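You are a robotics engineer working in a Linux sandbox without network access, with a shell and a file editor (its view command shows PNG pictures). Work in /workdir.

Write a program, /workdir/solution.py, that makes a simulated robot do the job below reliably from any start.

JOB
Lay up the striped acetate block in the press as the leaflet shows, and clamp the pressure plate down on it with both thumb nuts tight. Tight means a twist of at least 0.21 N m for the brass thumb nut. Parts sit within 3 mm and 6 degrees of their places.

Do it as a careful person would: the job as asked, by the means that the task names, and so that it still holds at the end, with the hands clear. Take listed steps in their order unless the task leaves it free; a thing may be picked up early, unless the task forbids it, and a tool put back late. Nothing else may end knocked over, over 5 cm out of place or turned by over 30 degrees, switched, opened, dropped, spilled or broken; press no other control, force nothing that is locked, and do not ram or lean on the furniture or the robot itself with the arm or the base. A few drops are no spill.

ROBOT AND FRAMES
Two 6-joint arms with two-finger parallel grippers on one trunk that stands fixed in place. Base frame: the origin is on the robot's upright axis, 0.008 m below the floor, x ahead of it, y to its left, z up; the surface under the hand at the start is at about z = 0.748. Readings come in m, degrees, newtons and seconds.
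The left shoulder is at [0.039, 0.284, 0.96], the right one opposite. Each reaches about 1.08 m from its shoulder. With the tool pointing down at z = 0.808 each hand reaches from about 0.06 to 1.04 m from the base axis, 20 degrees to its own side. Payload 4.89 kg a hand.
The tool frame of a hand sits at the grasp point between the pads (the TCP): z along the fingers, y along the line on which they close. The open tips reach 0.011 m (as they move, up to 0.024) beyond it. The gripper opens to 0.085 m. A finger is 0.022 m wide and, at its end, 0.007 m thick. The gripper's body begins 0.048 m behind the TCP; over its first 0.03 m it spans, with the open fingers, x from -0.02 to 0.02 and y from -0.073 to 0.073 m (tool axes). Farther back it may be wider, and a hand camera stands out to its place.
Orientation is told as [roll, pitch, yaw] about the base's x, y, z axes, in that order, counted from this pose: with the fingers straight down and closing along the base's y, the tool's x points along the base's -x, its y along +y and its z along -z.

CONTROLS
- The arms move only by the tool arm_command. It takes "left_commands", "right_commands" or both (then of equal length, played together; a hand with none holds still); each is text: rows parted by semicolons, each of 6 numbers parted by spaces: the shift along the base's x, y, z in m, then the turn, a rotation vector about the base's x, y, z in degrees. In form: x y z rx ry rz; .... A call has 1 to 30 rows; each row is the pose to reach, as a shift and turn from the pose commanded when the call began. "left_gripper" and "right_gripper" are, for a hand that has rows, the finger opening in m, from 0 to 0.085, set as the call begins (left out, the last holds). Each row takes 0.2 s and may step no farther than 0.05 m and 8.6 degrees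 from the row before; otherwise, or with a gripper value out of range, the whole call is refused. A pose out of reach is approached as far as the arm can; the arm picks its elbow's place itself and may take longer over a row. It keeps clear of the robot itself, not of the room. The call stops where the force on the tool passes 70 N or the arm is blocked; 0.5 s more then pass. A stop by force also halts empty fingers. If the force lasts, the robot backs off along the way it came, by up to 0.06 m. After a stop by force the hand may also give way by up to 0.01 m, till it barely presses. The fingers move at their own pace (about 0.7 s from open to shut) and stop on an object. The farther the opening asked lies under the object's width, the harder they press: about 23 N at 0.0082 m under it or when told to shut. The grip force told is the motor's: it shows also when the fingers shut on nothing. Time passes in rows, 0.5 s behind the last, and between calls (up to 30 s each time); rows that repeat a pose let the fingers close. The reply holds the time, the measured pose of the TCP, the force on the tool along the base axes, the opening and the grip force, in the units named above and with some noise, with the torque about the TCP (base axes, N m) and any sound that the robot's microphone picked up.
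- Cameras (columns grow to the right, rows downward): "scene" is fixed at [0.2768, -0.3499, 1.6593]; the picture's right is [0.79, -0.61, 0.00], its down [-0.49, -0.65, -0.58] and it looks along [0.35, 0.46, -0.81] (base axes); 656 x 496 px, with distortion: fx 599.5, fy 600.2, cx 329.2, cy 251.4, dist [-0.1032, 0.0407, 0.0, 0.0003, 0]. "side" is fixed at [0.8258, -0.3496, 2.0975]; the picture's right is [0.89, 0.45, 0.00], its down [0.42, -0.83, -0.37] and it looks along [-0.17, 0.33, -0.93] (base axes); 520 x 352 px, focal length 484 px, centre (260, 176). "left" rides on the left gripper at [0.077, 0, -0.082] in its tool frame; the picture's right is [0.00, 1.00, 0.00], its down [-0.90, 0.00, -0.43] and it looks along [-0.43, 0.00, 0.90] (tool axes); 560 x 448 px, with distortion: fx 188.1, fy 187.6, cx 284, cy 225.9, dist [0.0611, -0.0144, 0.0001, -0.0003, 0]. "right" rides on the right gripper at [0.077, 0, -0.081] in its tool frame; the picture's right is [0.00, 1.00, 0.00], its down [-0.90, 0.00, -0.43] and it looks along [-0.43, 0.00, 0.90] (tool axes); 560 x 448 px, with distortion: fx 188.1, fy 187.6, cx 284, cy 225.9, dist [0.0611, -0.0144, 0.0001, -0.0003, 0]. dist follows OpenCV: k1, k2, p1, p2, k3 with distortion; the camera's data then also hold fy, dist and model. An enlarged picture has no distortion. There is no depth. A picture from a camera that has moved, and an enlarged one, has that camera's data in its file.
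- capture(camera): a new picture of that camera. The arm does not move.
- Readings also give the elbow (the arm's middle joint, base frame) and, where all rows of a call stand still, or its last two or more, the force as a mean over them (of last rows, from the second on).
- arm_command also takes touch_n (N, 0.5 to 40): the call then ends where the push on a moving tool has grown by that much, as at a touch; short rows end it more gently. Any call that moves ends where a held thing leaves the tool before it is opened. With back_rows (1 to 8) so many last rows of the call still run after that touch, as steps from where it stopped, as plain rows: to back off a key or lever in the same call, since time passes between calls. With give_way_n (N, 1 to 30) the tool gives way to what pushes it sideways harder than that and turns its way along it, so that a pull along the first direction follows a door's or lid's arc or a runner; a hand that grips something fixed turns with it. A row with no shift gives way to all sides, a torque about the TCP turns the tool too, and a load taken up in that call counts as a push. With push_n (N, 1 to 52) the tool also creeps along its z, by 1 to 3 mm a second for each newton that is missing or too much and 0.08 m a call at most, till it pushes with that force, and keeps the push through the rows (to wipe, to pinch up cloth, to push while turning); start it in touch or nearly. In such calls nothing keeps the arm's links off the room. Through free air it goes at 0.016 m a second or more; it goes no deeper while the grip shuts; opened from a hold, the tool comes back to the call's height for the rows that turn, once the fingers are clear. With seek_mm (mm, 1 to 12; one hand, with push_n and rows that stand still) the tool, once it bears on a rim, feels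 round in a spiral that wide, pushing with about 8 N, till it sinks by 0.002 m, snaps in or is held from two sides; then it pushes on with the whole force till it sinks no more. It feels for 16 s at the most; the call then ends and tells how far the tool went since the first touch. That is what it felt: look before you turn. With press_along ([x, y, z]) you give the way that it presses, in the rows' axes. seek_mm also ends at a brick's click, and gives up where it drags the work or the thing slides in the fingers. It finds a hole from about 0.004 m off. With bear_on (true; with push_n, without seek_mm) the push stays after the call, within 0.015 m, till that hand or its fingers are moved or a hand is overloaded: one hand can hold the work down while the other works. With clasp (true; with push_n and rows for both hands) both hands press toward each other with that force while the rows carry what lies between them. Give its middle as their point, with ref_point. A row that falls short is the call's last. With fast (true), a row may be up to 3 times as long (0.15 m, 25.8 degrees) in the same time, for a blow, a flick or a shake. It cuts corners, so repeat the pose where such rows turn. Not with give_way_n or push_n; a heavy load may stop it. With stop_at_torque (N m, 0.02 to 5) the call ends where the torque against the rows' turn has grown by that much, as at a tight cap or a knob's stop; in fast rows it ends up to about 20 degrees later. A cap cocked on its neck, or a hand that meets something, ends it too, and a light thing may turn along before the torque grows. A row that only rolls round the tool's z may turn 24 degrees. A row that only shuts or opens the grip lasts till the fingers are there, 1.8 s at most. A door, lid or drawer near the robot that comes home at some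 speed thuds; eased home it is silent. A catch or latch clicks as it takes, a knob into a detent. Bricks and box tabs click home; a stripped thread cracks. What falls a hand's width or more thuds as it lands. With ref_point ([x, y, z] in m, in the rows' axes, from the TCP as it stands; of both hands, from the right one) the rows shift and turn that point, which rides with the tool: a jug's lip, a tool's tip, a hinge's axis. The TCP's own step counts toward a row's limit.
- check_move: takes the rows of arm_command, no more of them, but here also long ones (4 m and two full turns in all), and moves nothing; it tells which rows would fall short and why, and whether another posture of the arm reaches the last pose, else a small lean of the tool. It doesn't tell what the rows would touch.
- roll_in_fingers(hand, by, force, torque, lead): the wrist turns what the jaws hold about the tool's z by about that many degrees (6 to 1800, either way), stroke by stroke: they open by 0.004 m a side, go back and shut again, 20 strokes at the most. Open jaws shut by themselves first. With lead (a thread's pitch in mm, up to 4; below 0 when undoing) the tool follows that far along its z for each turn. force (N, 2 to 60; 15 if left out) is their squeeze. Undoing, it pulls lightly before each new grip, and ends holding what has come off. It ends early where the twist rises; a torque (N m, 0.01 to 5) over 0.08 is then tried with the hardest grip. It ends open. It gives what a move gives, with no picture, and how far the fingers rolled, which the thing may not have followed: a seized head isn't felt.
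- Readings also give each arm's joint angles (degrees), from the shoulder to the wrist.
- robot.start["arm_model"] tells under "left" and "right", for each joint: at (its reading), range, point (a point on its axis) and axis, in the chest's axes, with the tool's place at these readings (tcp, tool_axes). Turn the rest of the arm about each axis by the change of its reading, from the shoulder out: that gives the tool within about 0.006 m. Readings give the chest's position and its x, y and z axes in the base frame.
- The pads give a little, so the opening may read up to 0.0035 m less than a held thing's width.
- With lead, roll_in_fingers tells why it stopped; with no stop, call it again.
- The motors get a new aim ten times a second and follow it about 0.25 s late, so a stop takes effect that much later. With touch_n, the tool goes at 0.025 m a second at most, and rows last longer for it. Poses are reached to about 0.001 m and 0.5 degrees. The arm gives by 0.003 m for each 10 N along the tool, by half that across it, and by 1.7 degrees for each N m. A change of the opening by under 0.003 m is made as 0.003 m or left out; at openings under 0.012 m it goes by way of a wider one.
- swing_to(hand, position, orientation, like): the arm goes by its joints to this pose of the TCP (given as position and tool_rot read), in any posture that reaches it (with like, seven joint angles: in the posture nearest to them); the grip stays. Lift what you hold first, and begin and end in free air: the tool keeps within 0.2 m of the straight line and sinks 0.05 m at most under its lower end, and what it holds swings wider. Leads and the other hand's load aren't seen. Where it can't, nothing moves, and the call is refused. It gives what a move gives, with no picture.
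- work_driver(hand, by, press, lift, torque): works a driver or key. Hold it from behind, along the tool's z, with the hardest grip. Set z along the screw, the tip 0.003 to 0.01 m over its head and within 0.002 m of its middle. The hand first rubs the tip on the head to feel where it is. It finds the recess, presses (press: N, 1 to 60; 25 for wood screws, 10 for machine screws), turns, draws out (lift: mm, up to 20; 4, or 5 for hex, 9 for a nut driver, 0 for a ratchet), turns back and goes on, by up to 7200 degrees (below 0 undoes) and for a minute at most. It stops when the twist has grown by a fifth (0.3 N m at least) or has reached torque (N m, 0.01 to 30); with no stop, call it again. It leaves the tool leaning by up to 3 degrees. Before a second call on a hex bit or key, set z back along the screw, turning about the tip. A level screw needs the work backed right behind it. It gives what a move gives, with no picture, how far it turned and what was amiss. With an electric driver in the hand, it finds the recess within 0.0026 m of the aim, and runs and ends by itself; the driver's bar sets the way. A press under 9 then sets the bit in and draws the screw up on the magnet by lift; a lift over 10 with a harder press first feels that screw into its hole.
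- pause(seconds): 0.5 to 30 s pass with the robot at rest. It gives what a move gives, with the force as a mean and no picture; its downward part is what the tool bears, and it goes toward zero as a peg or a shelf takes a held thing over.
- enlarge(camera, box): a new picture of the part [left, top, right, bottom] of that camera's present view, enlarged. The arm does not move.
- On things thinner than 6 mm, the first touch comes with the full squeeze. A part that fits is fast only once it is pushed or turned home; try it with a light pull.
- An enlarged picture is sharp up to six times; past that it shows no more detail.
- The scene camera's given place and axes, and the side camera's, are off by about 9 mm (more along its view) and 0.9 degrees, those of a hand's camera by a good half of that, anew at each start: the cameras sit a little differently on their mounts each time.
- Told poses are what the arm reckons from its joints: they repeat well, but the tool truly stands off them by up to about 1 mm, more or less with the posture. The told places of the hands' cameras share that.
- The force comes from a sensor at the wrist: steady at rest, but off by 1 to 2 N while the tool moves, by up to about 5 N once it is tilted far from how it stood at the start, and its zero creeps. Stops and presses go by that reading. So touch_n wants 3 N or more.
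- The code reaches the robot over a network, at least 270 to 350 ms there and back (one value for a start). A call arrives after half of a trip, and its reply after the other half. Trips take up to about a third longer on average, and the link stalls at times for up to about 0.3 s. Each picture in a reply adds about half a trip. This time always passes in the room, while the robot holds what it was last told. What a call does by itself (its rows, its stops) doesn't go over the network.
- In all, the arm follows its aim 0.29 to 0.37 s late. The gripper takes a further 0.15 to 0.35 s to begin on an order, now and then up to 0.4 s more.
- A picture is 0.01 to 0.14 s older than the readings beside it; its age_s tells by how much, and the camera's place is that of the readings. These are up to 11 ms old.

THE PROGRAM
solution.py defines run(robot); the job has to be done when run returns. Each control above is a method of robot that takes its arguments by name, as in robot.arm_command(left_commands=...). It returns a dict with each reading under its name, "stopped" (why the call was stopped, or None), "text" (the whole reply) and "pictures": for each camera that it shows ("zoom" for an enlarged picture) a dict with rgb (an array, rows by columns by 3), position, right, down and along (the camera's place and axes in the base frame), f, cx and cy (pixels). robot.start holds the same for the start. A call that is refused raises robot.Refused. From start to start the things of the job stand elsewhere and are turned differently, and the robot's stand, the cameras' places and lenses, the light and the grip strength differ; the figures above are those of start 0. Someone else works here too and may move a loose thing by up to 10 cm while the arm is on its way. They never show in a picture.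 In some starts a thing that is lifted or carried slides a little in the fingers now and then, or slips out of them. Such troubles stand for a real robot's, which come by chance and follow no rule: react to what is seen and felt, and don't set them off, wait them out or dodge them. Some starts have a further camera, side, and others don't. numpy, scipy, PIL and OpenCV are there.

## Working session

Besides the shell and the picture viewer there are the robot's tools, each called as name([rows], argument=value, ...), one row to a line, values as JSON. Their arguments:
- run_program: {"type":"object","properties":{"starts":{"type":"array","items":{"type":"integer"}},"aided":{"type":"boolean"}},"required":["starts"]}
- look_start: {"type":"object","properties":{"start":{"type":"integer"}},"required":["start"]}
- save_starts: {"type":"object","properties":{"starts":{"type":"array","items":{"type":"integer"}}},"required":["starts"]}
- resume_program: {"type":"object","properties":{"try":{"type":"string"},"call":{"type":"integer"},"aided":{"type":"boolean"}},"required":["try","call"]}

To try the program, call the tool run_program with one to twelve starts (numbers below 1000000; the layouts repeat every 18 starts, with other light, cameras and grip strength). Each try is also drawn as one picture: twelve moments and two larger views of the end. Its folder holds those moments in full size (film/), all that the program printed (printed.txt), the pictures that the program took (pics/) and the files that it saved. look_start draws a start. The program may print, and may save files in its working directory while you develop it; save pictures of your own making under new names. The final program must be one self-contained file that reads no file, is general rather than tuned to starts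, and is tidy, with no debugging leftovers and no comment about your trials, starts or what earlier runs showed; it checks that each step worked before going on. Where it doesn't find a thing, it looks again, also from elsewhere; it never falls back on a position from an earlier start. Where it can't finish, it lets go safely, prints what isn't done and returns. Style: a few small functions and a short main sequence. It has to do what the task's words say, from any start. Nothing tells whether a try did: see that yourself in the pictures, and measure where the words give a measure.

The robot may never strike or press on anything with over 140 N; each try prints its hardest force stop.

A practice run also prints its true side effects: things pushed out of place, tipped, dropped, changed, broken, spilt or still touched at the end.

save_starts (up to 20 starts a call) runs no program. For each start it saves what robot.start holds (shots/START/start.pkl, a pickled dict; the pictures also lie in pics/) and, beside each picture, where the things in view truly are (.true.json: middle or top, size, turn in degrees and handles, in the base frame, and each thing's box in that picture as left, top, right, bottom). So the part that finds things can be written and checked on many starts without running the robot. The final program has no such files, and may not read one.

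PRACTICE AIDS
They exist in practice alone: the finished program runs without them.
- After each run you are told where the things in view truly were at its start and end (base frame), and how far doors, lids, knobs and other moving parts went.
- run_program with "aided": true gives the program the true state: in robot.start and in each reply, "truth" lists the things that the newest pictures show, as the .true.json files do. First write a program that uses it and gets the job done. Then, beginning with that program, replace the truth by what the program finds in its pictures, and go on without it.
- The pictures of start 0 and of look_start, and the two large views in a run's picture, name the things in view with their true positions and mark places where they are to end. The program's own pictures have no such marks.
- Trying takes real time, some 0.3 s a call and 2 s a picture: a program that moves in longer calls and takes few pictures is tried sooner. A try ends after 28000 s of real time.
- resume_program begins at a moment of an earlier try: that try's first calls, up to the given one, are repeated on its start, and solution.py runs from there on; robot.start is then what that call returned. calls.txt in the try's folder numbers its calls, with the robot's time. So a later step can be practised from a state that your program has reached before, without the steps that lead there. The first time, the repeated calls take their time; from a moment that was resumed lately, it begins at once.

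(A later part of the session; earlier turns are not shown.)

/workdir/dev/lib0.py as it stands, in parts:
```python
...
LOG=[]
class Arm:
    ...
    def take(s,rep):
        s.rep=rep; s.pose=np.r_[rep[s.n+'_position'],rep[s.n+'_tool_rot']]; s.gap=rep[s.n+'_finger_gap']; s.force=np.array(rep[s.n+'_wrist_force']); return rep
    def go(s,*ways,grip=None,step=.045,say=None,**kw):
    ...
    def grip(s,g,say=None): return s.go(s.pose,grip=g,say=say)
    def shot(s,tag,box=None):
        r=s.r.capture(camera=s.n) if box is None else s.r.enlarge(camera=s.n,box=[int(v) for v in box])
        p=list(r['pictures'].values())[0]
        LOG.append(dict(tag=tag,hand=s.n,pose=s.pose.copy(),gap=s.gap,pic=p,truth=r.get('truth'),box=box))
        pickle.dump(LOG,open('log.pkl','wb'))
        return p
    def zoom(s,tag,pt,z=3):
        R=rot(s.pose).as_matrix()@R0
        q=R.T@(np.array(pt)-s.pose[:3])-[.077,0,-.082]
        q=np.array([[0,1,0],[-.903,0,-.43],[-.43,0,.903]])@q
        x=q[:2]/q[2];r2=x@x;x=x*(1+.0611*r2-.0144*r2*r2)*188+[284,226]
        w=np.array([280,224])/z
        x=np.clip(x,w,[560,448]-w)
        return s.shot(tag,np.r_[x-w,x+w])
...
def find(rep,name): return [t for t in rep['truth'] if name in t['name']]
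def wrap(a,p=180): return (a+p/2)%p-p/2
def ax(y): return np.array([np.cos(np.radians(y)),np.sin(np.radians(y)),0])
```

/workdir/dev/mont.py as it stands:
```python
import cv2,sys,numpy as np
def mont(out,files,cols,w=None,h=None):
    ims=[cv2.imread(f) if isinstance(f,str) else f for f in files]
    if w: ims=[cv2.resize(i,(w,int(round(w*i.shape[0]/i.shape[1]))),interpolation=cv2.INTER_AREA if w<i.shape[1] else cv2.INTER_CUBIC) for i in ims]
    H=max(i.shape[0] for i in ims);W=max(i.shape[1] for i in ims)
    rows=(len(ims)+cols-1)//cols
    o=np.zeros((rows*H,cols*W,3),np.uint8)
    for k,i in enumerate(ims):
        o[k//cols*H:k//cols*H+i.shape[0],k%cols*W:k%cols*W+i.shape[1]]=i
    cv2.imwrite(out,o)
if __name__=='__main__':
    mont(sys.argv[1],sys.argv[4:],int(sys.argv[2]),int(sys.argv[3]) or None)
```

run_program(starts=[0], aided=true)

```text
start 0: the program ran to its end; ended at 110 s after 76 calls; force stops 0; side effects: none; picture: runs/004_start0/film.png
truly, at the start (base frame, m): acetate press middle [0.618, 0.16, 0.775], turned 168.0 degrees; black acetate bar middle [0.623, -0.159, 0.762], turned -88.0 degrees; cream acetate bar middle [0.658, 0.456, 0.762], turned -117.0 degrees; brown acetate bar middle [0.703, -0.152, 0.762], turned -84.0 degrees; orange acetate bar middle [0.652, 0.492, 0.762], turned -88.0 degrees; teal acetate bar middle [0.569, 0.531, 0.762], turned -86.0 degrees; red acetate bar middle [0.606, -0.008, 0.762], turned -94.0 degrees; yellow acetate bar middle [0.583, 0.348, 0.762], turned -88.0 degrees; red acetate bar middle [0.572, 0.485, 0.762], turned -86.0 degrees; teal acetate bar middle [0.731, -0.009, 0.762], turned -152.0 degrees; orange acetate bar middle [0.7, 0.373, 0.762], turned 177.0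 degrees; brown acetate bar middle [0.701, 0.281, 0.757], turned -157.0 degrees; cream acetate bar middle [0.673, -0.051, 0.762], turned -177.0 degrees; black acetate bar middle [0.6, -0.061, 0.762], turned 68.0 degrees; pressure plate middle [0.74, 0.452, 0.767], turned -86.0 degrees; brass thumb nut middle [0.779, -0.046, 0.761], turned -86.0 degrees
truly, at the end (base frame, m): acetate press middle [0.618, 0.16, 0.775], turned 168.0 degrees; black acetate bar middle [0.623, -0.159, 0.762], turned -88.0 degrees; cream acetate bar middle [0.658, 0.456, 0.762], turned -117.0 degrees; brown acetate bar middle [0.703, -0.152, 0.762], turned -84.0 degrees; orange acetate bar middle [0.652, 0.492, 0.762], turned -88.0 degrees; teal acetate bar middle [0.569, 0.531, 0.762], turned -86.0 degrees; red acetate bar middle [0.606, -0.008, 0.762], turned -94.0 degrees; yellow acetate bar middle [0.583, 0.348, 0.762], turned -88.0 degrees; red acetate bar middle [0.572, 0.485, 0.762], turned -86.0 degrees; teal acetate bar middle [0.731, -0.009, 0.762], turned -152.0 degrees; orange acetate bar middle [0.7, 0.373, 0.762], turned 177.0 degrees; brown acetate bar middle [0.701, 0.281, 0.757], turned -157.0 degrees; cream acetate bar middle [0.673, -0.051, 0.762], turned -177.0 degrees; black acetate bar middle [0.6, -0.061, 0.762], turned 68.0 degrees; pressure plate middle [0.74, 0.452, 0.767], turned -86.0 degrees; brass thumb nut middle [0.779, -0.046, 0.761], turned -86.0 degrees
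9 0.     0.1    0.4   ] err [ 0.2  0.  23.9  0.   0.1  0.4] F [ 0.3 -0.7  0.9] gap 0.0304 0.0 stopped in row 8 (left hand): the force on the tool changed by as much as was asked; the commanded pose now lies on the row's line, as far along as the tool got ["stopped in row 8 (left hand): the force on the tool changed by as much as was asked; the commanded pose now lies on the row's line, as far along as the tool got"]
[0.5003 0.33   0.7719 0.     0.     0.4   ] [ 0.4 -0.5  0.8] []
above t 40.7 pose [ 0.4999  0.3302  0.7831  0.      0.     -0.1   ] err [-0.1  0.2  0.1  0.   0.  -0.1] F [ 0.3 -0.6 -0.1] gap 0.0143 0.1 None []
touch t 44.3 pose [ 0.5003  0.3301  0.7726  0.      0.1    -0.1   ] err [ 0.3  0.1 24.6  0.   0.1 -0.1] F [ 0.2 -0.6  0.8] gap 0.0143 0.1 stopped in row 7 (left hand): the force on the tool changed by as much as was asked; the commanded pose now lies on the row's line, as far along as the tool got ["stopped in row 7 (left hand): the force on the tool changed by as much as was asked; the commanded pose now lies on the row's line, as far along as the tool got"]
[ 0.5003  0.3301  0.7726  0.      0.     -0.1   ] [ 0.  -0.7  0.3] []
view t 52.4 pose [  0.6181   0.1609   0.8774   0.2     -0.2    -12.    ] err [ 0.1  0.9 -0.6  0.2 -0.2  0. ] F [0.1 0.5 0.3] gap 0.0851 0.0 None []
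view t 59.2 pose [ 0.618   0.1592  0.8683 -0.3     0.2    77.8   ] err [ 0.  -0.8  0.3 -0.3  0.2 -0.2] F [-0.1 -0.3  0.1] gap 0.0851 0.1 None []
view t 68.2 pose [   0.6175    0.1604    0.8677    0.1      -0.1    -101.7   ] err [-0.5  0.4 -0.3  0.1 -0.1  0.3] F [ 0.2 -0.1 -0.2] gap 0.0851 0.1 None []
view t 78.9 pose [  0.618    0.16     0.8787   0.2      0.3    138.1   ] err [0.  0.  0.7 0.2 0.3 0.1] F [ 0.1  0.  -0.3] gap 0.0851 0.1 None []
view t 86.4 pose [  0.6472   0.1536   0.8781  -0.1     24.9    -12.1   ] err [-0.1 -0.2  0.1 -0.1 -0.1 -0.1] F [-0.2  0.1 -0.5] gap 0.0851 0.1 None []
view t 92.5 pose [  0.6049   0.101    0.8481  -0.3    -20.      77.7   ] err [-0.6 -0.3  0.1 -0.3  0.  -0.3] F [-0.2 -0.2  1.9] gap 0.0851 0.1 None []
view t 97.2 pose [ 0.625   0.1899  0.8479  0.2    25.1    78.4   ] err [ 0.8  0.6 -0.1  0.2  0.1  0.4] F [ 0.5 -0.4 -1.2] gap 0.0851 0.0 None []
plate t 104.1 pose [0.7398 0.4522 0.8671 0.1    0.     3.8   ] err [-0.2  0.2  0.1  0.1  0.  -0.2] F [-0.2 -0.9 -0.1] gap 0.0851 0.1 None []
plate t 108.3 pose [  0.6398   0.4516   0.8269   0.4    -25.2      3.7   ] err [-0.2 -0.4 -0.1  0.4 -0.2 -0.3] F [ 1.  -0.7  1.2] gap 0.0851 0.1 None []
```

```bash
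cd /workdir; ls runs runs/003*; cat runs/003*/printed.txt | cut -c1-600
```

```text
runs:
002_start0
004_start0ls: cannot access 'runs/003*': No such file or directory
cat: 'runs/003*/printed.txt': No such file or directory
```

```bash
cd /workdir; head -5 runs/004*/printed.txt | cut -c1-900;  grep -A1 ^touch runs/004*/printed.txt | cut -c1-150; python3 - <<'E'
import pickle,sys; sys.path.insert(0,'dev')
from mont import mont
L=pickle.load(open('runs/004_start0/log.pkl','rb'))
print(len(L))
mont('v/a.png',[L[i]['pic']['rgb'][...,::-1] for i in (0,2,3,21,22,26,29,30,33)],3)
E
```

```text
0.85 0.8523496934944014 {'stopped': None, 'text': 'every row is in reach', 'every row is in reach': '', 'pictures': {}}
0.88 0.8802272433866155 {'stopped': None, 'text': 'every row is in reach', 'every row is in reach': '', 'pictures': {}}
0.9 0.8988882021697694 {'stopped': None, 'text': 'every row is in reach', 'every row is in reach': '', 'pictures': {}}
0.92 0.917605579756357 {'stopped': None, 'text': 'every row is in reach', 'every row is in reach': '', 'pictures': {}}
0.95 0.9457801012920497 {'stopped': None, 'text': 'right hand would fall short: row 1 (row 1: joint 3 at its end (1 is at the shoulder); short by 0.027 m and 1.0 degrees; no clear posture reaches the last pose from here; it does with the tool turned by [27.0, -13.0, 0.0] degrees about the base axes)', 'right hand would fall short': 'row 1 (row 1: joint 3 at its end (1 is at the shoulder); short by 0.027 m and 1.0 degrees; no clear posture reaches the last pose from here; it does with the tool turned by [27.0, -13.0, 0.0] degrees about the base axes)', 'pictures': {}}
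touch t 9.3 pose [ 0.5003  0.3302  0.7591  0.      0.     -0.1   ] err [ 0.3  0.2 11.1  0.   0.  -0.1] F [ 0.4 -0.7  0.9] gap 0.0851 0.1 stopped in ro
[0.5003 0.3302 0.7592 0.     0.     0.    ] [ 0.4 -0.2  0.1] []
--
touch t 18.4 pose [0.5004 0.3299 0.7681 0.     0.     0.4   ] err [ 0.4 -0.1 20.1  0.   0.   0.4] F [ 0.9 -0.3  0.8] gap 0.0563 0.0 stopped in row 10 
[0.5003 0.33   0.7682 0.     0.     0.4   ] [0.3 0.  0.5] []
--
touch t 27.2 pose [ 0.4999  0.3303  0.7708  0.      0.     -0.1   ] err [-0.1  0.3 22.8  0.   0.  -0.1] F [ 0.3 -0.3  1.2] gap 0.0403 0.1 stopped in r
[ 0.4998  0.3303  0.7708  0.      0.     -0.1   ] [ 0.5 -0.4  0.4] []
--
touch t 35.8 pose [0.5002 0.33   0.7719 0.     0.1    0.4   ] err [ 0.2  0.  23.9  0.   0.1  0.4] F [ 0.3 -0.7  0.9] gap 0.0304 0.0 stopped in row 8 (
[0.5003 0.33   0.7719 0.     0.     0.4   ] [ 0.4 -0.5  0.8] []
--
touch t 44.3 pose [ 0.5003  0.3301  0.7726  0.      0.1    -0.1   ] err [ 0.3  0.1 24.6  0.   0.1 -0.1] F [ 0.2 -0.6  0.8] gap 0.0143 0.1 stopped in r
[ 0.5003  0.3301  0.7726  0.      0.     -0.1   ] [ 0.  -0.7  0.3] []
34
```

View /workdir/v/a.png

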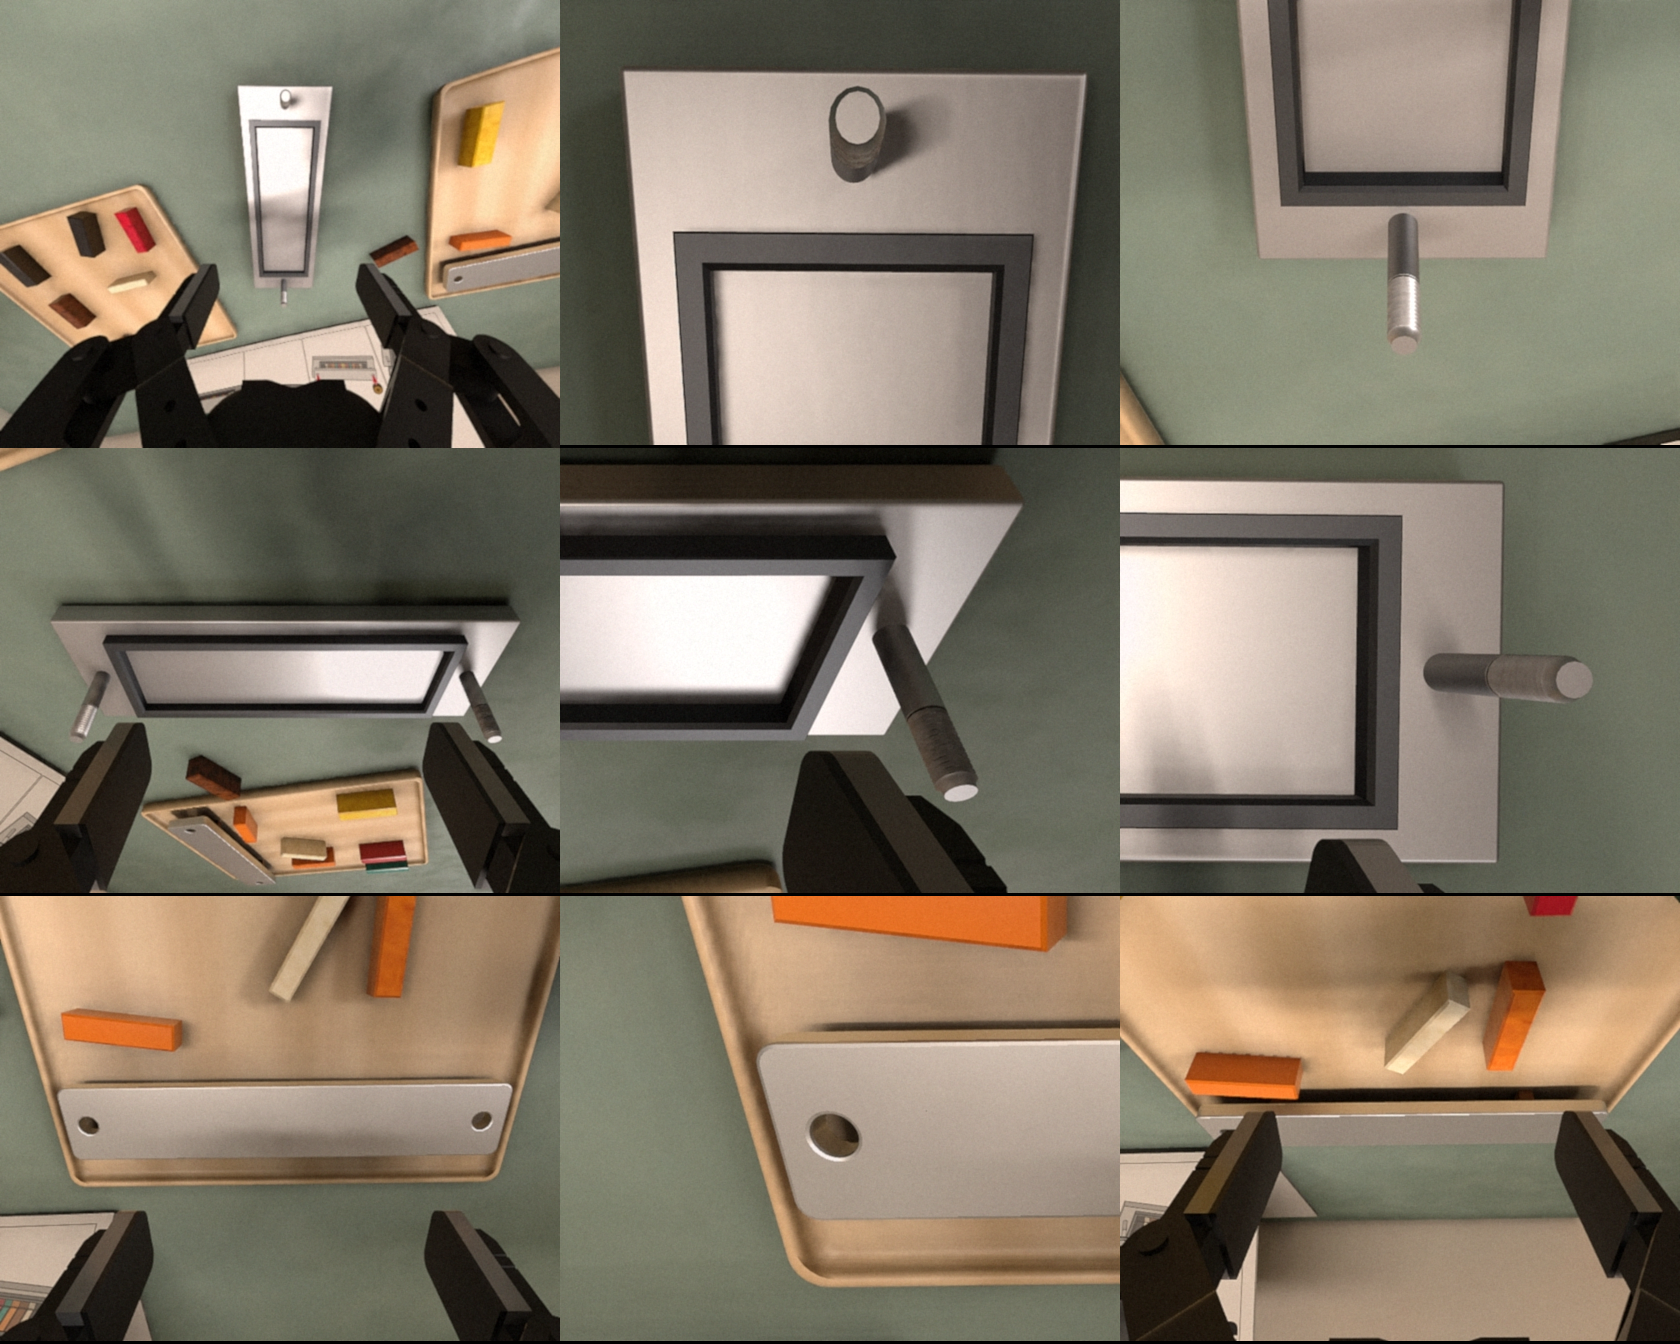

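```bash
cd /workdir; cat > dev/geo.py <<'E'
import pickle,numpy as np,cv2,sys
from scipy.spatial.transform import Rotation as Rot
from scipy.optimize import least_squares
from scipy.ndimage import map_coordinates,gaussian_filter1d
np.set_printoptions(precision=3,suppress=True,linewidth=200)
L=pickle.load(open('runs/004_start0/log.pkl','rb'))
def cam(p,m):
    R=np.array([p['right'],p['down'],p['along']]).T
    return p['position']+R@m[:3]*1e-3,R@Rot.from_rotvec(m[3:],degrees=True).as_matrix()
def proj(p,m,P):
    o,R=cam(p,m);q=(P-o)@R;x=q[...,:2]/q[...,2:]
    if 'dist' in p:
        k1,k2,p1,p2,_=p['dist'];r2=(x*x).sum(-1,keepdims=True);X,Y=x[...,:1],x[...,1:]
        x=x*(1+k1*r2+k2*r2*r2)+np.concatenate([2*p1*X*Y+p2*(r2+2*X*X),p1*(r2+2*Y*Y)+2*p2*X*Y],-1)
    return x*[p['f'],p.get('fy',p['f'])]+[p['cx'],p['cy']]
names=dict(x=618,y=160,z=748,yaw=-12,BL=113,BW=40,BH=12,FL=88,FW=31,FH=17,PL=82.5,PW=26,CH=1,S=100,SR=4,SH=54,TR=2.8,m0=0,m1=0,m2=0,m3=0,m4=0,m5=0,du=0,dv=0)
def W(g,P): return (P@Rot.from_euler('z',g['yaw'],degrees=True).as_matrix().T+[g['x'],g['y'],g['z']])*1e-3
def M(g): return np.array([g['m%d'%i] for i in range(6)])
def pr(p,g,P): return proj(p,M(g),W(g,P))+[g['du'],g['dv']]
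def solve(g,keys,f):
    r=least_squares(lambda v:f({**g,**dict(zip(keys,v))}),[g[k] for k in keys],loss='cauchy',f_scale=.5)
    g.update(zip(keys,r.x));return r
g=dict(names)
pts=[(2,'F',-1,-1,(114,232)),(2,'F',-1,1,(473,234)),(2,'B',-1,-1,(64,70)),(2,'B',-1,1,(526,73)),(2,'S',-1,0,(298,117)),
(3,'F',1,-1,(161,205)),(3,'F',1,1,(405,205)),(3,'B',1,-1,(139,257)),(3,'B',1,1,(425,257)),(3,'S',1,0,(284,345)),
(22,'F',-1,-1,(335,111)),(22,'B',-1,-1,(462,56)),(22,'S',-1,0,(400,344)),(26,'F',-1,-1,(282,68)),(26,'F',-1,1,(277,381)),(26,'S',-1,0,(454,231)),(26,'B',-1,-1,(383,35))]
def f(g):
    o=[]
    for i,k,a,b,uv in pts:
        P={'F':[a*g['FL'],b*g['FW'],g['FH']],'B':[a*g['BL'],b*g['BW'],g['BH']],'S':[a*g['S'],0,g['SH']]}[k]
        o.append(pr(L[i]['pic'],g,np.array(P))-uv)
    return np.ravel(o)
keys=['x','y','yaw','BH','FL','FW','FH','S']+['m%d'%i for i in range(6)]
r=least_squares(lambda v:f({**g,**dict(zip(keys,v))}),[g[k] for k in keys]);g.update(zip(keys,r.x));print(r.fun,{k:round(float(v),2) for k,v in g.items()})
def edges(g,c):
    E=[];t=np.linspace(-.9,.9,25)
    for axn in (0,1):
        for s in (-1,1):
            def ln(d,h,z):
                P=np.zeros((25,3));P[:,axn]=s*d;P[:,1-axn]=t*h;P[:,2]=z;N=np.zeros((25,3));N[:,axn]=s;T=np.zeros((25,3));T[:,1-axn]=1;return P,N,T
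            F=(g['FL'],g['FW']);Pk=(g['PL'],g['PW']);B=(g['BL'],g['BW'])
            E.append((*ln(F[axn],F[1-axn],g['BH'] if s*c[axn]>(88,31)[axn] else g['FH']),1))
            if s*c[axn]<(82,26)[axn]: E.append((*ln(Pk[axn],Pk[1-axn],g['BH']),-1))
            elif s*c[axn]-(82,26)[axn]<.4*c[2]: E.append((*ln(Pk[axn],Pk[1-axn],g['FH']-g['CH']),-1))
            if s*c[axn]<(113,40)[axn]: E.append((*ln(B[axn],B[1-axn],g['BH']),-1))
    a=np.linspace(0,2*np.pi,16,endpoint=False);N=np.c_[np.cos(a),np.sin(a),0*a]
    for s in (-1,1): E.append((N*g['TR']+[s*g['S'],0,g['SH']],N,np.cross(N,[0,0,1]),-1))
    return [np.concatenate([e[k] for e in E]) for k in range(3)]+[np.concatenate([np.full(len(e[0]),e[3]) for e in E])]
for rng in (6,3,2):
    obs=[]
    for l in L[:28]:
        p=l['pic']
        if 'dist' in p: continue
        c=Rot.from_euler('z',-g['yaw'],degrees=True).apply(cam(p,M(g))[0]*1e3-[g['x'],g['y'],g['z']])
        P,N,T,S=edges(g,c);u=pr(p,g,P);t=pr(p,g,P+T*.1)-u;n=np.c_[-t[:,1],t[:,0]];n/=np.linalg.norm(n,axis=1)[:,None];n*=np.sign(((pr(p,g,P+N*.1)-u)*n).sum(1))[:,None]
        d=np.arange(-rng-3,rng+3.01,.25);q=u[:,None]+d[None,:,None]*n[:,None]
        I=map_coordinates(p['rgb'].mean(2),[q[...,1],q[...,0]],order=1);G=gaussian_filter1d(I,3,axis=1,order=1)*S[:,None]*4;G[:,:12]=0;G[:,-12:]=0
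        k=G.argmax(1);ok=(G.max(1)>8)&(u>10).all(1)&(u<[550,435]).all(1)&(k>12)&(k<len(d)-13)
        obs.append((p,c,ok,(u+d[k][:,None]*n)[ok],n[ok]))
    r=solve(g,[k for k in g if k not in('z',)],lambda g:np.concatenate([((pr(p,g,edges(g,c)[0][ok])-u)*n).sum(1) for p,c,ok,u,n in obs]))
    print(len(r.fun),np.median(abs(r.fun)),{k:round(float(v),2) for k,v in g.items()})
print([round(float(np.median(abs(((pr(p,g,edges(g,c)[0][ok])-u)*n).sum(1)))),2) for p,c,ok,u,n in obs])
pickle.dump(g,open('dev/g.pkl','wb'))
print([(l['box'],l['pic']['f'],l['pic']['cx'],l['pic']['cy'],l['pic']['rgb'].shape) for l in L[1:4]])
E
python3 dev/geo.py
```

```text
[ 0.782 -0.245  0.35   0.614 -2.226  0.248  1.506  1.671 -0.148 -1.55   0.132  0.263  0.093  0.418 -0.967  0.071  1.703  0.112 -0.286 -1.787  1.127 -0.225  2.376 -1.439  1.015 -0.56  -0.85   0.9
 -0.233  0.867 -2.185  1.006 -1.666 -0.248] {'x': 617.17, 'y': 159.92, 'z': 748.0, 'yaw': -11.97, 'BL': 113.0, 'BW': 40.0, 'BH': 13.82, 'FL': 88.41, 'FW': 31.58, 'FH': 21.05, 'PL': 82.5, 'PW': 26.0, 'CH': 1.0, 'S': 100.91, 'SR': 4.0, 'SH': 54.0, 'TR': 2.8, 'm0': -2.49, 'm1': -0.25, 'm2': -1.92, 'm3': -0.04, 'm4': 0.41, 'm5': -0.38, 'du': 0.0, 'dv': 0.0}
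3588 0.2186250626922973 {'x': 617.6, 'y': 159.61, 'z': 748.0, 'yaw': -12.2, 'BL': 111.7, 'BW': 39.05, 'BH': 14.36, 'FL': 87.85, 'FW': 31.4, 'FH': 20.8, 'PL': 81.96, 'PW': 25.55, 'CH': 0.35, 'S': 99.84, 'SR': -66.57, 'SH': 54.15, 'TR': 2.97, 'm0': -3.03, 'm1': -1.22, 'm2': 0.49, 'm3': -0.27, 'm4': 0.49, 'm5': -0.09, 'du': -0.34, 'dv': -0.53}
3560 0.245581792708424 {'x': 617.6, 'y': 159.6, 'z': 748.0, 'yaw': -12.2, 'BL': 111.71, 'BW': 39.05, 'BH': 14.36, 'FL': 87.84, 'FW': 31.4, 'FH': 20.83, 'PL': 81.97, 'PW': 25.55, 'CH': 0.38, 'S': 99.86, 'SR': -3439.68, 'SH': 54.17, 'TR': 3.03, 'm0': -3.07, 'm1': -1.22, 'm2': 0.48, 'm3': -0.27, 'm4': 0.5, 'm5': -0.09, 'du': -0.35, 'dv': -0.52}
3543 0.24835080271738572 {'x': 617.6, 'y': 159.6, 'z': 748.0, 'yaw': -12.2, 'BL': 111.7, 'BW': 39.03, 'BH': 14.37, 'FL': 87.84, 'FW': 31.4, 'FH': 20.83, 'PL': 81.96, 'PW': 25.55, 'CH': 0.36, 'S': 99.84, 'SR': 21092.4, 'SH': 54.17, 'TR': 3.02, 'm0': -3.07, 'm1': -1.2, 'm2': 0.49, 'm3': -0.27, 'm4': 0.49, 'm5': -0.09, 'du': -0.35, 'dv': -0.51}
[0.25, 0.26, 0.25, 0.02, 0.25, 0.26, 0.25, 0.24, 0.25, 0.25, 0.25, 0.23, 0.25, 0.25, 0.27, 0.25, 0.76, 0.5, 0.03, 0.24, 0.25]
[(array([142.843,  99.434, 422.843, 323.434]), 380.5, 283.6, 251.3, (445, 560, 3)), (array([226.509,  72.712, 338.509, 162.312]), 951.7, 289.6, 760.7, (445, 560, 3)), (array([227.004, 236.457, 339.004, 326.057]), 944.3, 284.6, -50.7, (445, 560, 3))]
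```

```bash
cd /workdir; cat > dev/e2.py <<'E'
import sys
WID=dict(black=.014,cream=.01,brown=.014,orange=.012,teal=.011,red=.012,yellow=.016)
ORDER='black cream brown orange teal red yellow red teal orange brown cream black'.split()
def P(xy,z,yaw): return np.r_[xy[0],xy[1],z,0,0,yaw]
def run(robot):
    sys.stdout=open('out.txt','w',buffering=1)
    L,R=Arm(robot,'left'),Arm(robot,'right')
    S=robot.start
    R.go([.45,-.55,1.0,0,0,0])
    c=np.array([.6176,.1596,.748]);y=-12.2;z0=.748;u=ax(y);H=z0+.11
    bars=find(S,'bar');edge=.082
    for i,col in enumerate(ORDER):
        w=WID[col];b=[t for t in bars if col in t['name']][0];bars.remove(b)
        yb=wrap(b['yaw']+20)-20;off=.0125-w/2
        p=np.array(b['centre'])-off*ax(yb);zt=b['foot_top_z'][1]
        L.go(P(L.pose,H,L.pose[5]),P(p,H,yb),P(p,zt+.035,yb),grip=.058,say='hover')
        L.zoom('pre',b['centre'],3)
        L.go(P(p,zt+.0213-.010,yb),step=.01,touch_n=6,say='down')
        L.grip(.04,'grip')
        slot=edge-w/2;edge-=w;back=.001 if i==12 else .002
        q=c+u*(slot-off-back)
        L.go(P(L.pose,H,yb),P(q,H,y),P(q,z0+.032+.0113+.022,y),say='over')
        L.zoom('held',L.pose[:3]+off*u-[0,0,.02],3)
        L.go(P(q,z0+.032+.0113+.019,y),say='trim')
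        L.go(P(q,z0+.032+.0113-.002,y),step=.004,touch_n=5,say='insert')
        L.go(np.r_[L.pose[:3]+u*(back+.0003)+[0,0,.0003],0,0,y],say='pack',step=.001,touch_n=4)
        L.grip(.056,'open')
        L.go(P(L.pose,H,y))
        L.zoom('placed',c+u*slot+[0,0,.03],3)
        print(col,find(LOG[-1],'acetate press')[0]['centre'],np.round([((np.array(t['centre'])-c)@u,t['centre'][2]-z0,t['tilt']) for t in find(LOG[-1],col)],4).tolist(),slot)
    pl=find(S,'plate')[0];p=np.array(pl['centre']);yb=wrap(pl['yaw']);zt=pl['foot_top_z'][1]
    L.go(P(p,H,yb),P(p,zt+.04,yb),grip=.052,say='hover');L.shot('plate')
    L.go(P(p,zt+.0228-.013,yb),step=.01,touch_n=6,say='down')
    L.grip(.03,'grip')
    L.go(P(p,H,yb),P(c,H,y),P(c,z0+.054+.005+.008+.0098,y),say='over');L.shot('heldplate')
    for s in (-1,1): L.zoom('heldplate',c+s*.1*u+[0,0,.06],4)
    L.go(P(c,z0+.054+.002+.008+.0098,y),say='trim')
    L.go(P(c,z0+.032-.002+.008+.0098,y),step=.004,touch_n=6,say='insert')
    L.grip(.05,'open');L.go(P(L.pose,H,y));L.shot('plateon')
E
cat dev/lib0.py dev/e2.py > solution.py
```

```text
(no output)
```

run_program(starts=[0], aided=true)

```text
start 0: the program ran to its end; ended at 293 s after 170 calls; force stops 0; side effects: none; picture: runs/005_start0/film.png
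truly, at the start (base frame, m): acetate press middle [0.618, 0.16, 0.775], turned 168.0 degrees; black acetate bar middle [0.623, -0.159, 0.762], turned -88.0 degrees; cream acetate bar middle [0.658, 0.456, 0.762], turned -117.0 degrees; brown acetate bar middle [0.703, -0.152, 0.762], turned -84.0 degrees; orange acetate bar middle [0.652, 0.492, 0.762], turned -88.0 degrees; teal acetate bar middle [0.569, 0.531, 0.762], turned -86.0 degrees; red acetate bar middle [0.606, -0.008, 0.762], turned -94.0 degrees; yellow acetate bar middle [0.583, 0.348, 0.762], turned -88.0 degrees; red acetate bar middle [0.572, 0.485, 0.762], turned -86.0 degrees; teal acetate bar middle [0.731, -0.009, 0.762], turned -152.0 degrees; orange acetate bar middle [0.7, 0.373, 0.762], turned 177.0 degrees; brown acetate bar middle [0.701, 0.281, 0.757], turned -157.0 degrees; cream acetate bar middle [0.673, -0.051, 0.762], turned -177.0 degrees; black acetate bar middle [0.6, -0.061, 0.762], turned 68.0 degrees; pressure plate middle [0.74, 0.452, 0.767], turned -86.0 degrees; brass thumb nut middle [0.779, -0.046, 0.761], turned -86.0 degrees
truly, at the end (base frame, m): acetate press middle [0.618, 0.16, 0.775], turned 168.0 degrees; black acetate bar middle [0.691, 0.143, 0.771], turned -12.0 degrees; cream acetate bar middle [0.679, 0.146, 0.771], turned 168.0 degrees; brown acetate bar middle [0.668, 0.148, 0.771], turned -12.0 degrees; orange acetate bar middle [0.655, 0.152, 0.771], turned -12.0 degrees; teal acetate bar middle [0.644, 0.154, 0.771], turned -12.0 degrees; red acetate bar middle [0.632, 0.156, 0.771], turned -12.0 degrees; yellow acetate bar middle [0.619, 0.159, 0.771], turned -12.0 degrees; red acetate bar middle [0.605, 0.162, 0.771], turned -12.0 degrees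; teal acetate bar middle [0.594, 0.164, 0.771], turned 168.0 degrees; orange acetate bar middle [0.583, 0.167, 0.771], turned 168.0 degrees; brown acetate bar middle [0.57, 0.17, 0.771], turned 168.0 degrees; cream acetate bar middle [0.558, 0.172, 0.771], turned 168.0 degrees; black acetate bar middle [0.546, 0.175, 0.771], turned -13.0 degrees; pressure plate middle [0.618, 0.16, 0.784], turned -12.0 degrees; brass thumb nut middle [0.779, -0.046, 0.761], turned -86.0 degrees
```

```bash
cd /workdir; D=$(ls -d runs/* | tail -1); grep -v -e ^hover -e ^over -e ^down -e ^open $D/out.txt | sed 's/pose \[[^]]*\]//; s/(left hand).*//' | cut -c1-130
```

```text
None t 1.6  err [146.  163.1  -5.5   0.4  -0.1  -0.1] F [0.3 0.8 0. ] gap 0.0851 0.0 stopped in row 5 (right hand): the arm was bl
grip t 10.7  err [0.  0.3 0.  0.  0.  0. ] F [ 0.5 -0.3  0.4] gap 0.05 19.9 None ['the right forearm leant on something, up to 7 N
trim t 16.3  err [ 0.4  0.6 -0.6  0.   0.1  0. ] F [-0.2 -0.5  0.3] gap 0.05 20.1 None ['the right forearm leant on something, up 
insert t 18.9  err [ 0.  -0.5  2.1  0.1  0.   0. ] F [ 0.2 -0.1  1.1] gap 0.05 19.9 stopped in row 6 
pack t 20.7  err [-0.6  0.1 -0.2  0.1 -0.1  0.1] F [-3.6  1.9  1.7] gap 0.05 19.6 None ['the right forearm leant on something, up 
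black [0.618, 0.16, 0.775] [[0.0753, 0.023, 0.0], [0.0294, 0.014, 0.0]] 0.075
grip t 32.3  err [ 0.   0.3 -0.1 -0.4  0.1  0.4] F [-0.1 -0.2  0.5] gap 0.05 20.6 None ['the right forearm leant on something, up 
trim t 38.0  err [-0.5  0.1  0.2  0.1  0.   0. ] F [ 0.1 -0.5  0.5] gap 0.05 20.5 None ['the right forearm leant on something, up 
insert t 40.4  err [ 0.6  0.3  2.1  0.1  0.  -0.1] F [ 0.8 -0.7  1.2] gap 0.05 20.9 stopped in row 6 
pack t 42.0  err [-1.   0.1 -0.3  0.1  0.1  0. ] F [-2.1  1.5  1.4] gap 0.05 20.6 None ['the right forearm leant on something, up 
cream [0.618, 0.16, 0.775] [[0.0629, 0.023, 0.0], [0.0987, 0.014, 0.0]] 0.063
grip t 53.4  err [0.  0.1 0.2 0.  0.  0. ] F [0.2 0.2 0.8] gap 0.05 20.0 None ['the right forearm leant on something, up to 6 N', 
trim t 58.7  err [ 0.5  0.1  0.3 -0.1  0.2  0.1] F [0.5 0.1 0.2] gap 0.05 20.1 None ['the right forearm leant on something, up to 
insert t 61.1  err [-0.1  0.1  2.1  0.2 -0.4  0.1] F [ 0.5 -0.1  0.4] gap 0.05 20.0 stopped in row 6 
pack t 62.8  err [-0.7 -0.2 -0.1 -0.1  0.3 -0.4] F [-0.7  0.3  1.2] gap 0.05 20.3 None ['the right forearm leant on something, up 
brown [0.618, 0.16, 0.775] [[0.0507, 0.023, 0.0], [0.0559, 0.009, 0.0]] 0.051000000000000004
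grip t 74.6  err [ 0.1  0.2  0.   0.1  0.  -0.1] F [0.1 0.2 0.5] gap 0.05 20.3 None ['stops so far: 1']
trim t 80.2  err [ 0.5  0.7 -0.8  0.3  0.   0.1] F [ 0.4 -0.4  0.2] gap 0.05 20.6 None ['the right forearm leant on something, up 
insert t 82.6  err [ 0.1  0.3  2.  -0.2  0.2 -0.5] F [-0.2  0.   1.1] gap 0.05 21.1 stopped in row 6 
pack t 84.2  err [-0.5  0.3 -0.3  0.2  0.   0. ] F [-0.6 -0.4  0.3] gap 0.05 20.4 None ['stops so far: 1']
orange [0.618, 0.16, 0.775] [[0.0382, 0.023, 0.0], [0.0354, 0.014, 0.0]] 0.038000000000000006
grip t 96.2  err [0.1 0.1 0.3 0.  0.  0. ] F [ 0.  -0.5  0.7] gap 0.05 20.0 None ['stops so far: 1']
trim t 101.6  err [ 0.3  0.4 -0.6  0.3 -0.1  0.1] F [ 0.  -0.5 -0.1] gap 0.05 20.5 None ['the right forearm leant on something, up
insert t 104.0  err [-0.   0.2  1.9 -0.2  0.1  0.1] F [-0.1 -0.3  0.7] gap 0.05 21.1 stopped in row 6 
pack t 105.7  err [-0.   0.5 -0.3 -0.2  0.1  0.1] F [0.1 0.1 0.5] gap 0.05 20.7 None ['stops so far: 1']
teal [0.618, 0.16, 0.775] [[0.026, 0.023, 0.0], [0.1465, 0.014, 0.0]] 0.026500000000000003
grip t 117.1  err [0.  0.3 0.9 0.  0.  0. ] F [ 0.2 -0.2  0.8] gap 0.05 20.3 None ['stops so far: 1']
trim t 122.8  err [-0.5 -0.6  0.7  0.2  0.1  0.3] F [ 0.3 -0.1  0.4] gap 0.05 20.9 None ['stops so far: 1']
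insert t 125.2  err [ 0.9  0.1  2.8 -0.3  0.  -0.1] F [ 0.3 -0.5  1.2] gap 0.05 20.3 stopped in row 6 
pack t 126.9  err [-0.6  0.2 -0.3  0.1 -0.2 -0.1] F [-0.4 -0.5  0.5] gap 0.05 21.2 None ['stops so far: 1']
red [0.618, 0.16, 0.775] [[0.0146, 0.023, 0.0], [-0.1133, 0.014, 0.0]] 0.015000000000000001
grip t 138.3  err [ 0.   0.2  0.1  0.  -0.1  0. ] F [0.5 0.  0.5] gap 0.05 20.3 None ['stops so far: 1']
trim t 143.9  err [ 0.3 -0.5 -0.1  0.1 -0.2  0.3] F [ 0.1 -0.3  0. ] gap 0.05 20.7 None ['stops so far: 1']
insert t 146.4  err [-0.1  0.5  1.8  0.1 -0.1 -0.2] F [ 0.4 -0.3  0.5] gap 0.05 20.3 stopped in row 6 
pack t 148.0  err [-0.7 -0.  -0.4  0.1 -0.1 -0.2] F [-0.8 -0.8  0.4] gap 0.05 20.9 None ['stops so far: 1']
yellow [0.618, 0.16, 0.775] [[0.0013, 0.023, 0.0]] 0.0010000000000000009
grip t 159.4  err [0.  0.1 0.1 0.  0.  0. ] F [0.4 0.3 1.1] gap 0.05 20.3 None ['stops so far: 1']
trim t 164.8  err [ 0.  -0.2 -0.3  0.2 -0.1  0.2] F [ 0.4 -0.4  0.4] gap 0.05 21.0 None ['stops so far: 1']
insert t 167.2  err [-0.1  0.3  2.1  0.2 -0.1 -0.3] F [ 0.8 -0.2  0.5] gap 0.05 20.7 stopped in row 6 
pack t 168.8  err [ 0.1  0.1 -0.1 -0.3  0.2  0.2] F [-1.   0.4  0.5] gap 0.05 20.6 None ['stops so far: 1']
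red [0.618, 0.16, 0.775] [[0.0148, 0.023, 0.0], [-0.013, 0.023, 0.0]] -0.013
grip t 179.8  err [0.  0.  0.2 0.  0.  0. ] F [0.6 0.2 0.9] gap 0.05 20.3 None ['stops so far: 1']
trim t 184.5  err [-0.4  0.4  0.5  0.1  0.   0. ] F [ 0.2 -0.4  0.1] gap 0.05 20.2 None ['the right forearm leant on something, up
insert t 187.0  err [-0.1 -0.6  1.9  0.1  0.   0. ] F [0.7 0.2 0.8] gap 0.05 20.2 stopped in row 6 
pack t 188.6  err [-0.2  0.3 -0.3  0.1  0.1  0. ] F [0.1 0.1 0.3] gap 0.05 20.4 None ['stops so far: 1']
teal [0.618, 0.16, 0.775] [[0.027, 0.023, 0.0], [-0.024, 0.023, 0.0]] -0.0245
grip t 199.3  err [0.  0.  0.3 0.  0.  0. ] F [ 0.4 -0.3  0.8] gap 0.05 20.5 None ['stops so far: 1']
trim t 203.9  err [ 0.3  0.7  0.2  0.   0.4 -0.3] F [ 0.2 -0.1  0.1] gap 0.05 20.4 None ['the right forearm leant on something, up
insert t 206.3  err [ 0.3 -0.5  2.8 -0.2  0.   0.2] F [0.6 0.1 0.9] gap 0.05 20.8 stopped in row 6 
pack t 207.9  err [-0.7  0.3 -0.6  0.2 -0.1  0.2] F [-1.   0.8  0.6] gap 0.05 20.1 None ['stops so far: 1']
orange [0.618, 0.16, 0.775] [[0.0382, 0.023, 0.0], [-0.0364, 0.023, 0.0]] -0.036
grip t 218.5  err [-0.5 -0.5  0.3 -0.1  0.   0. ] F [ 0.3 -0.6  1.4] gap 0.05 20.6 None ['stops so far: 1']
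trim t 222.9  err [ 0.   0.2 -0.1 -0.4  0.   0.1] F [0.2 0.  0.4] gap 0.05 20.6 None ['stops so far: 1']
insert t 225.5  err [ 0.   0.1  2.1  0.1 -0.2  0.1] F [1.1 0.1 0.9] gap 0.05 20.3 stopped in row 6 
pack t 227.1  err [-0.3  0.3 -0.2  0.1 -0.2  0.1] F [-0.2 -0.1  0.3] gap 0.05 20.5 None ['stops so far: 1']
brown [0.618, 0.16, 0.775] [[0.0517, 0.023, 0.0], [-0.0487, 0.023, 0.0]] -0.048999999999999995
grip t 238.1  err [ 0.   0.   0.1 -0.4  0.3  0. ] F [-0.2 -0.1  0.9] gap 0.05 20.5 None ['stops so far: 1']
trim t 242.8  err [ 0.7 -0.2  1.1  0.  -0.2 -0.1] F [-0.4 -0.4  0.3] gap 0.05 20.9 None ['stops so far: 1']
insert t 245.2  err [ 0.5  0.2  2.2 -0.3  0.   0.3] F [0.3 0.  0.8] gap 0.05 20.5 stopped in row 6 
pack t 246.8  err [-0.6  0.1 -0.1  0.2 -0.2 -0.2] F [ 0.1 -0.1  1. ] gap 0.05 20.2 None ['stops so far: 1']
cream [0.618, 0.16, 0.775] [[0.0629, 0.023, 0.0], [-0.0621, 0.023, 0.0]] -0.06099999999999999
grip t 259.1  err [ 0.  -0.1  0.4  0.   0.   0. ] F [ 0.6 -0.1  0.4] gap 0.05 20.5 None ['stops so far: 1']
trim t 264.6  err [-0.2 -0.8 -0.3  0.4 -0.1  0. ] F [-0.1  0.1  0.1] gap 0.05 20.6 None ['stops so far: 1']
insert t 267.1  err [ 0.7  0.6  1.5 -0.3 -0.3  0.1] F [0.  0.1 1. ] gap 0.05 20.8 stopped in row 6 
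pack t 268.6  err [-0.5 -0.4 -0.1 -0.2  0.2 -0.4] F [-1.2 -1.3  0.8] gap 0.05 20.1 None ['stops so far: 1']
black [0.618, 0.16, 0.775] [[0.0753, 0.023, 0.0], [-0.0732, 0.023, 0.0]] -0.073
grip t 280.4  err [ 0.   0.   0.   0.   0.  -0.5] F [0.5 0.3 0.3] gap 0.0399 21.8 None ['stops so far: 1']
trim t 286.9  err [-0.1  0.   0.7  0.2 -0.2  0.1] F [ 0.2  0.1 -1.4] gap 0.0399 21.5 None ['stops so far: 1']
insert t 289.4  err [ 0.3  0.1  6.9 -0.1  0.   0.1] F [ 0.  -0.1  0.9] gap 0.0399 21.3 stopped in row 7 
```

```bash
cd /workdir; head -1 runs/005_start0/out.txt; tail -3 runs/005_start0/out.txt | cut -c1-200; ls runs/005_start0/film; python3 - <<'E'
import pickle,sys,glob,cv2; sys.path.insert(0,'dev')
from mont import mont
L=pickle.load(open('runs/005_start0/log.pkl','rb'))
print(len(L))
F=sorted(glob.glob('runs/005_start0/film/*'))
mont('v/a.png',[L[i]['pic']['rgb'][...,::-1] for i in (1,4,34,37,38,40,41,43)]+[cv2.imread(F[-1])[:448,:560]],3)
E
```

```text
None t 1.6 pose [ 0.596  -0.3869  0.9945  0.4    -0.1    -0.1   ] err [146.  163.1  -5.5   0.4  -0.1  -0.1] F [0.3 0.8 0. ] gap 0.0851 0.0 stopped in row 5 (right hand): the arm was blocked; the commanded pose is now the measured one ['the right forearm leant on something, up to 40 N', 'stops so far: 1', 'stopped in row 5 (right hand): the arm was blocked; the commanded pose is now the measured one']
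trim t 286.9 pose [  0.6175   0.1596   0.8225   0.2     -0.2    -12.1   ] err [-0.1  0.   0.7  0.2 -0.2  0.1] F [ 0.2  0.1 -1.4] gap 0.0399 21.5 None ['stops so far: 1']
insert t 289.4 pose [  0.6179   0.1597   0.8027  -0.1      0.     -12.1   ] err [ 0.3  0.1  6.9 -0.1  0.   0.1] F [ 0.  -0.1  0.9] gap 0.0399 21.3 stopped in row 7 (left hand): the force on the tool c
open t 291.0 pose [  0.6179   0.1597   0.8028  -0.2      0.     -12.1   ] err [ 0.   0.   0.1 -0.1  0.   0. ] F [0.  0.1 0.6] gap 0.0504 0.2 None ['stops so far: 1']
00_0s.png
01_21s.png
02_42s.png
03_63s.png
04_84s.png
05_106s.png
06_121s.png
07_144s.png
08_176s.png
09_210s.png
10_247s.png
11_293s.png
44
```

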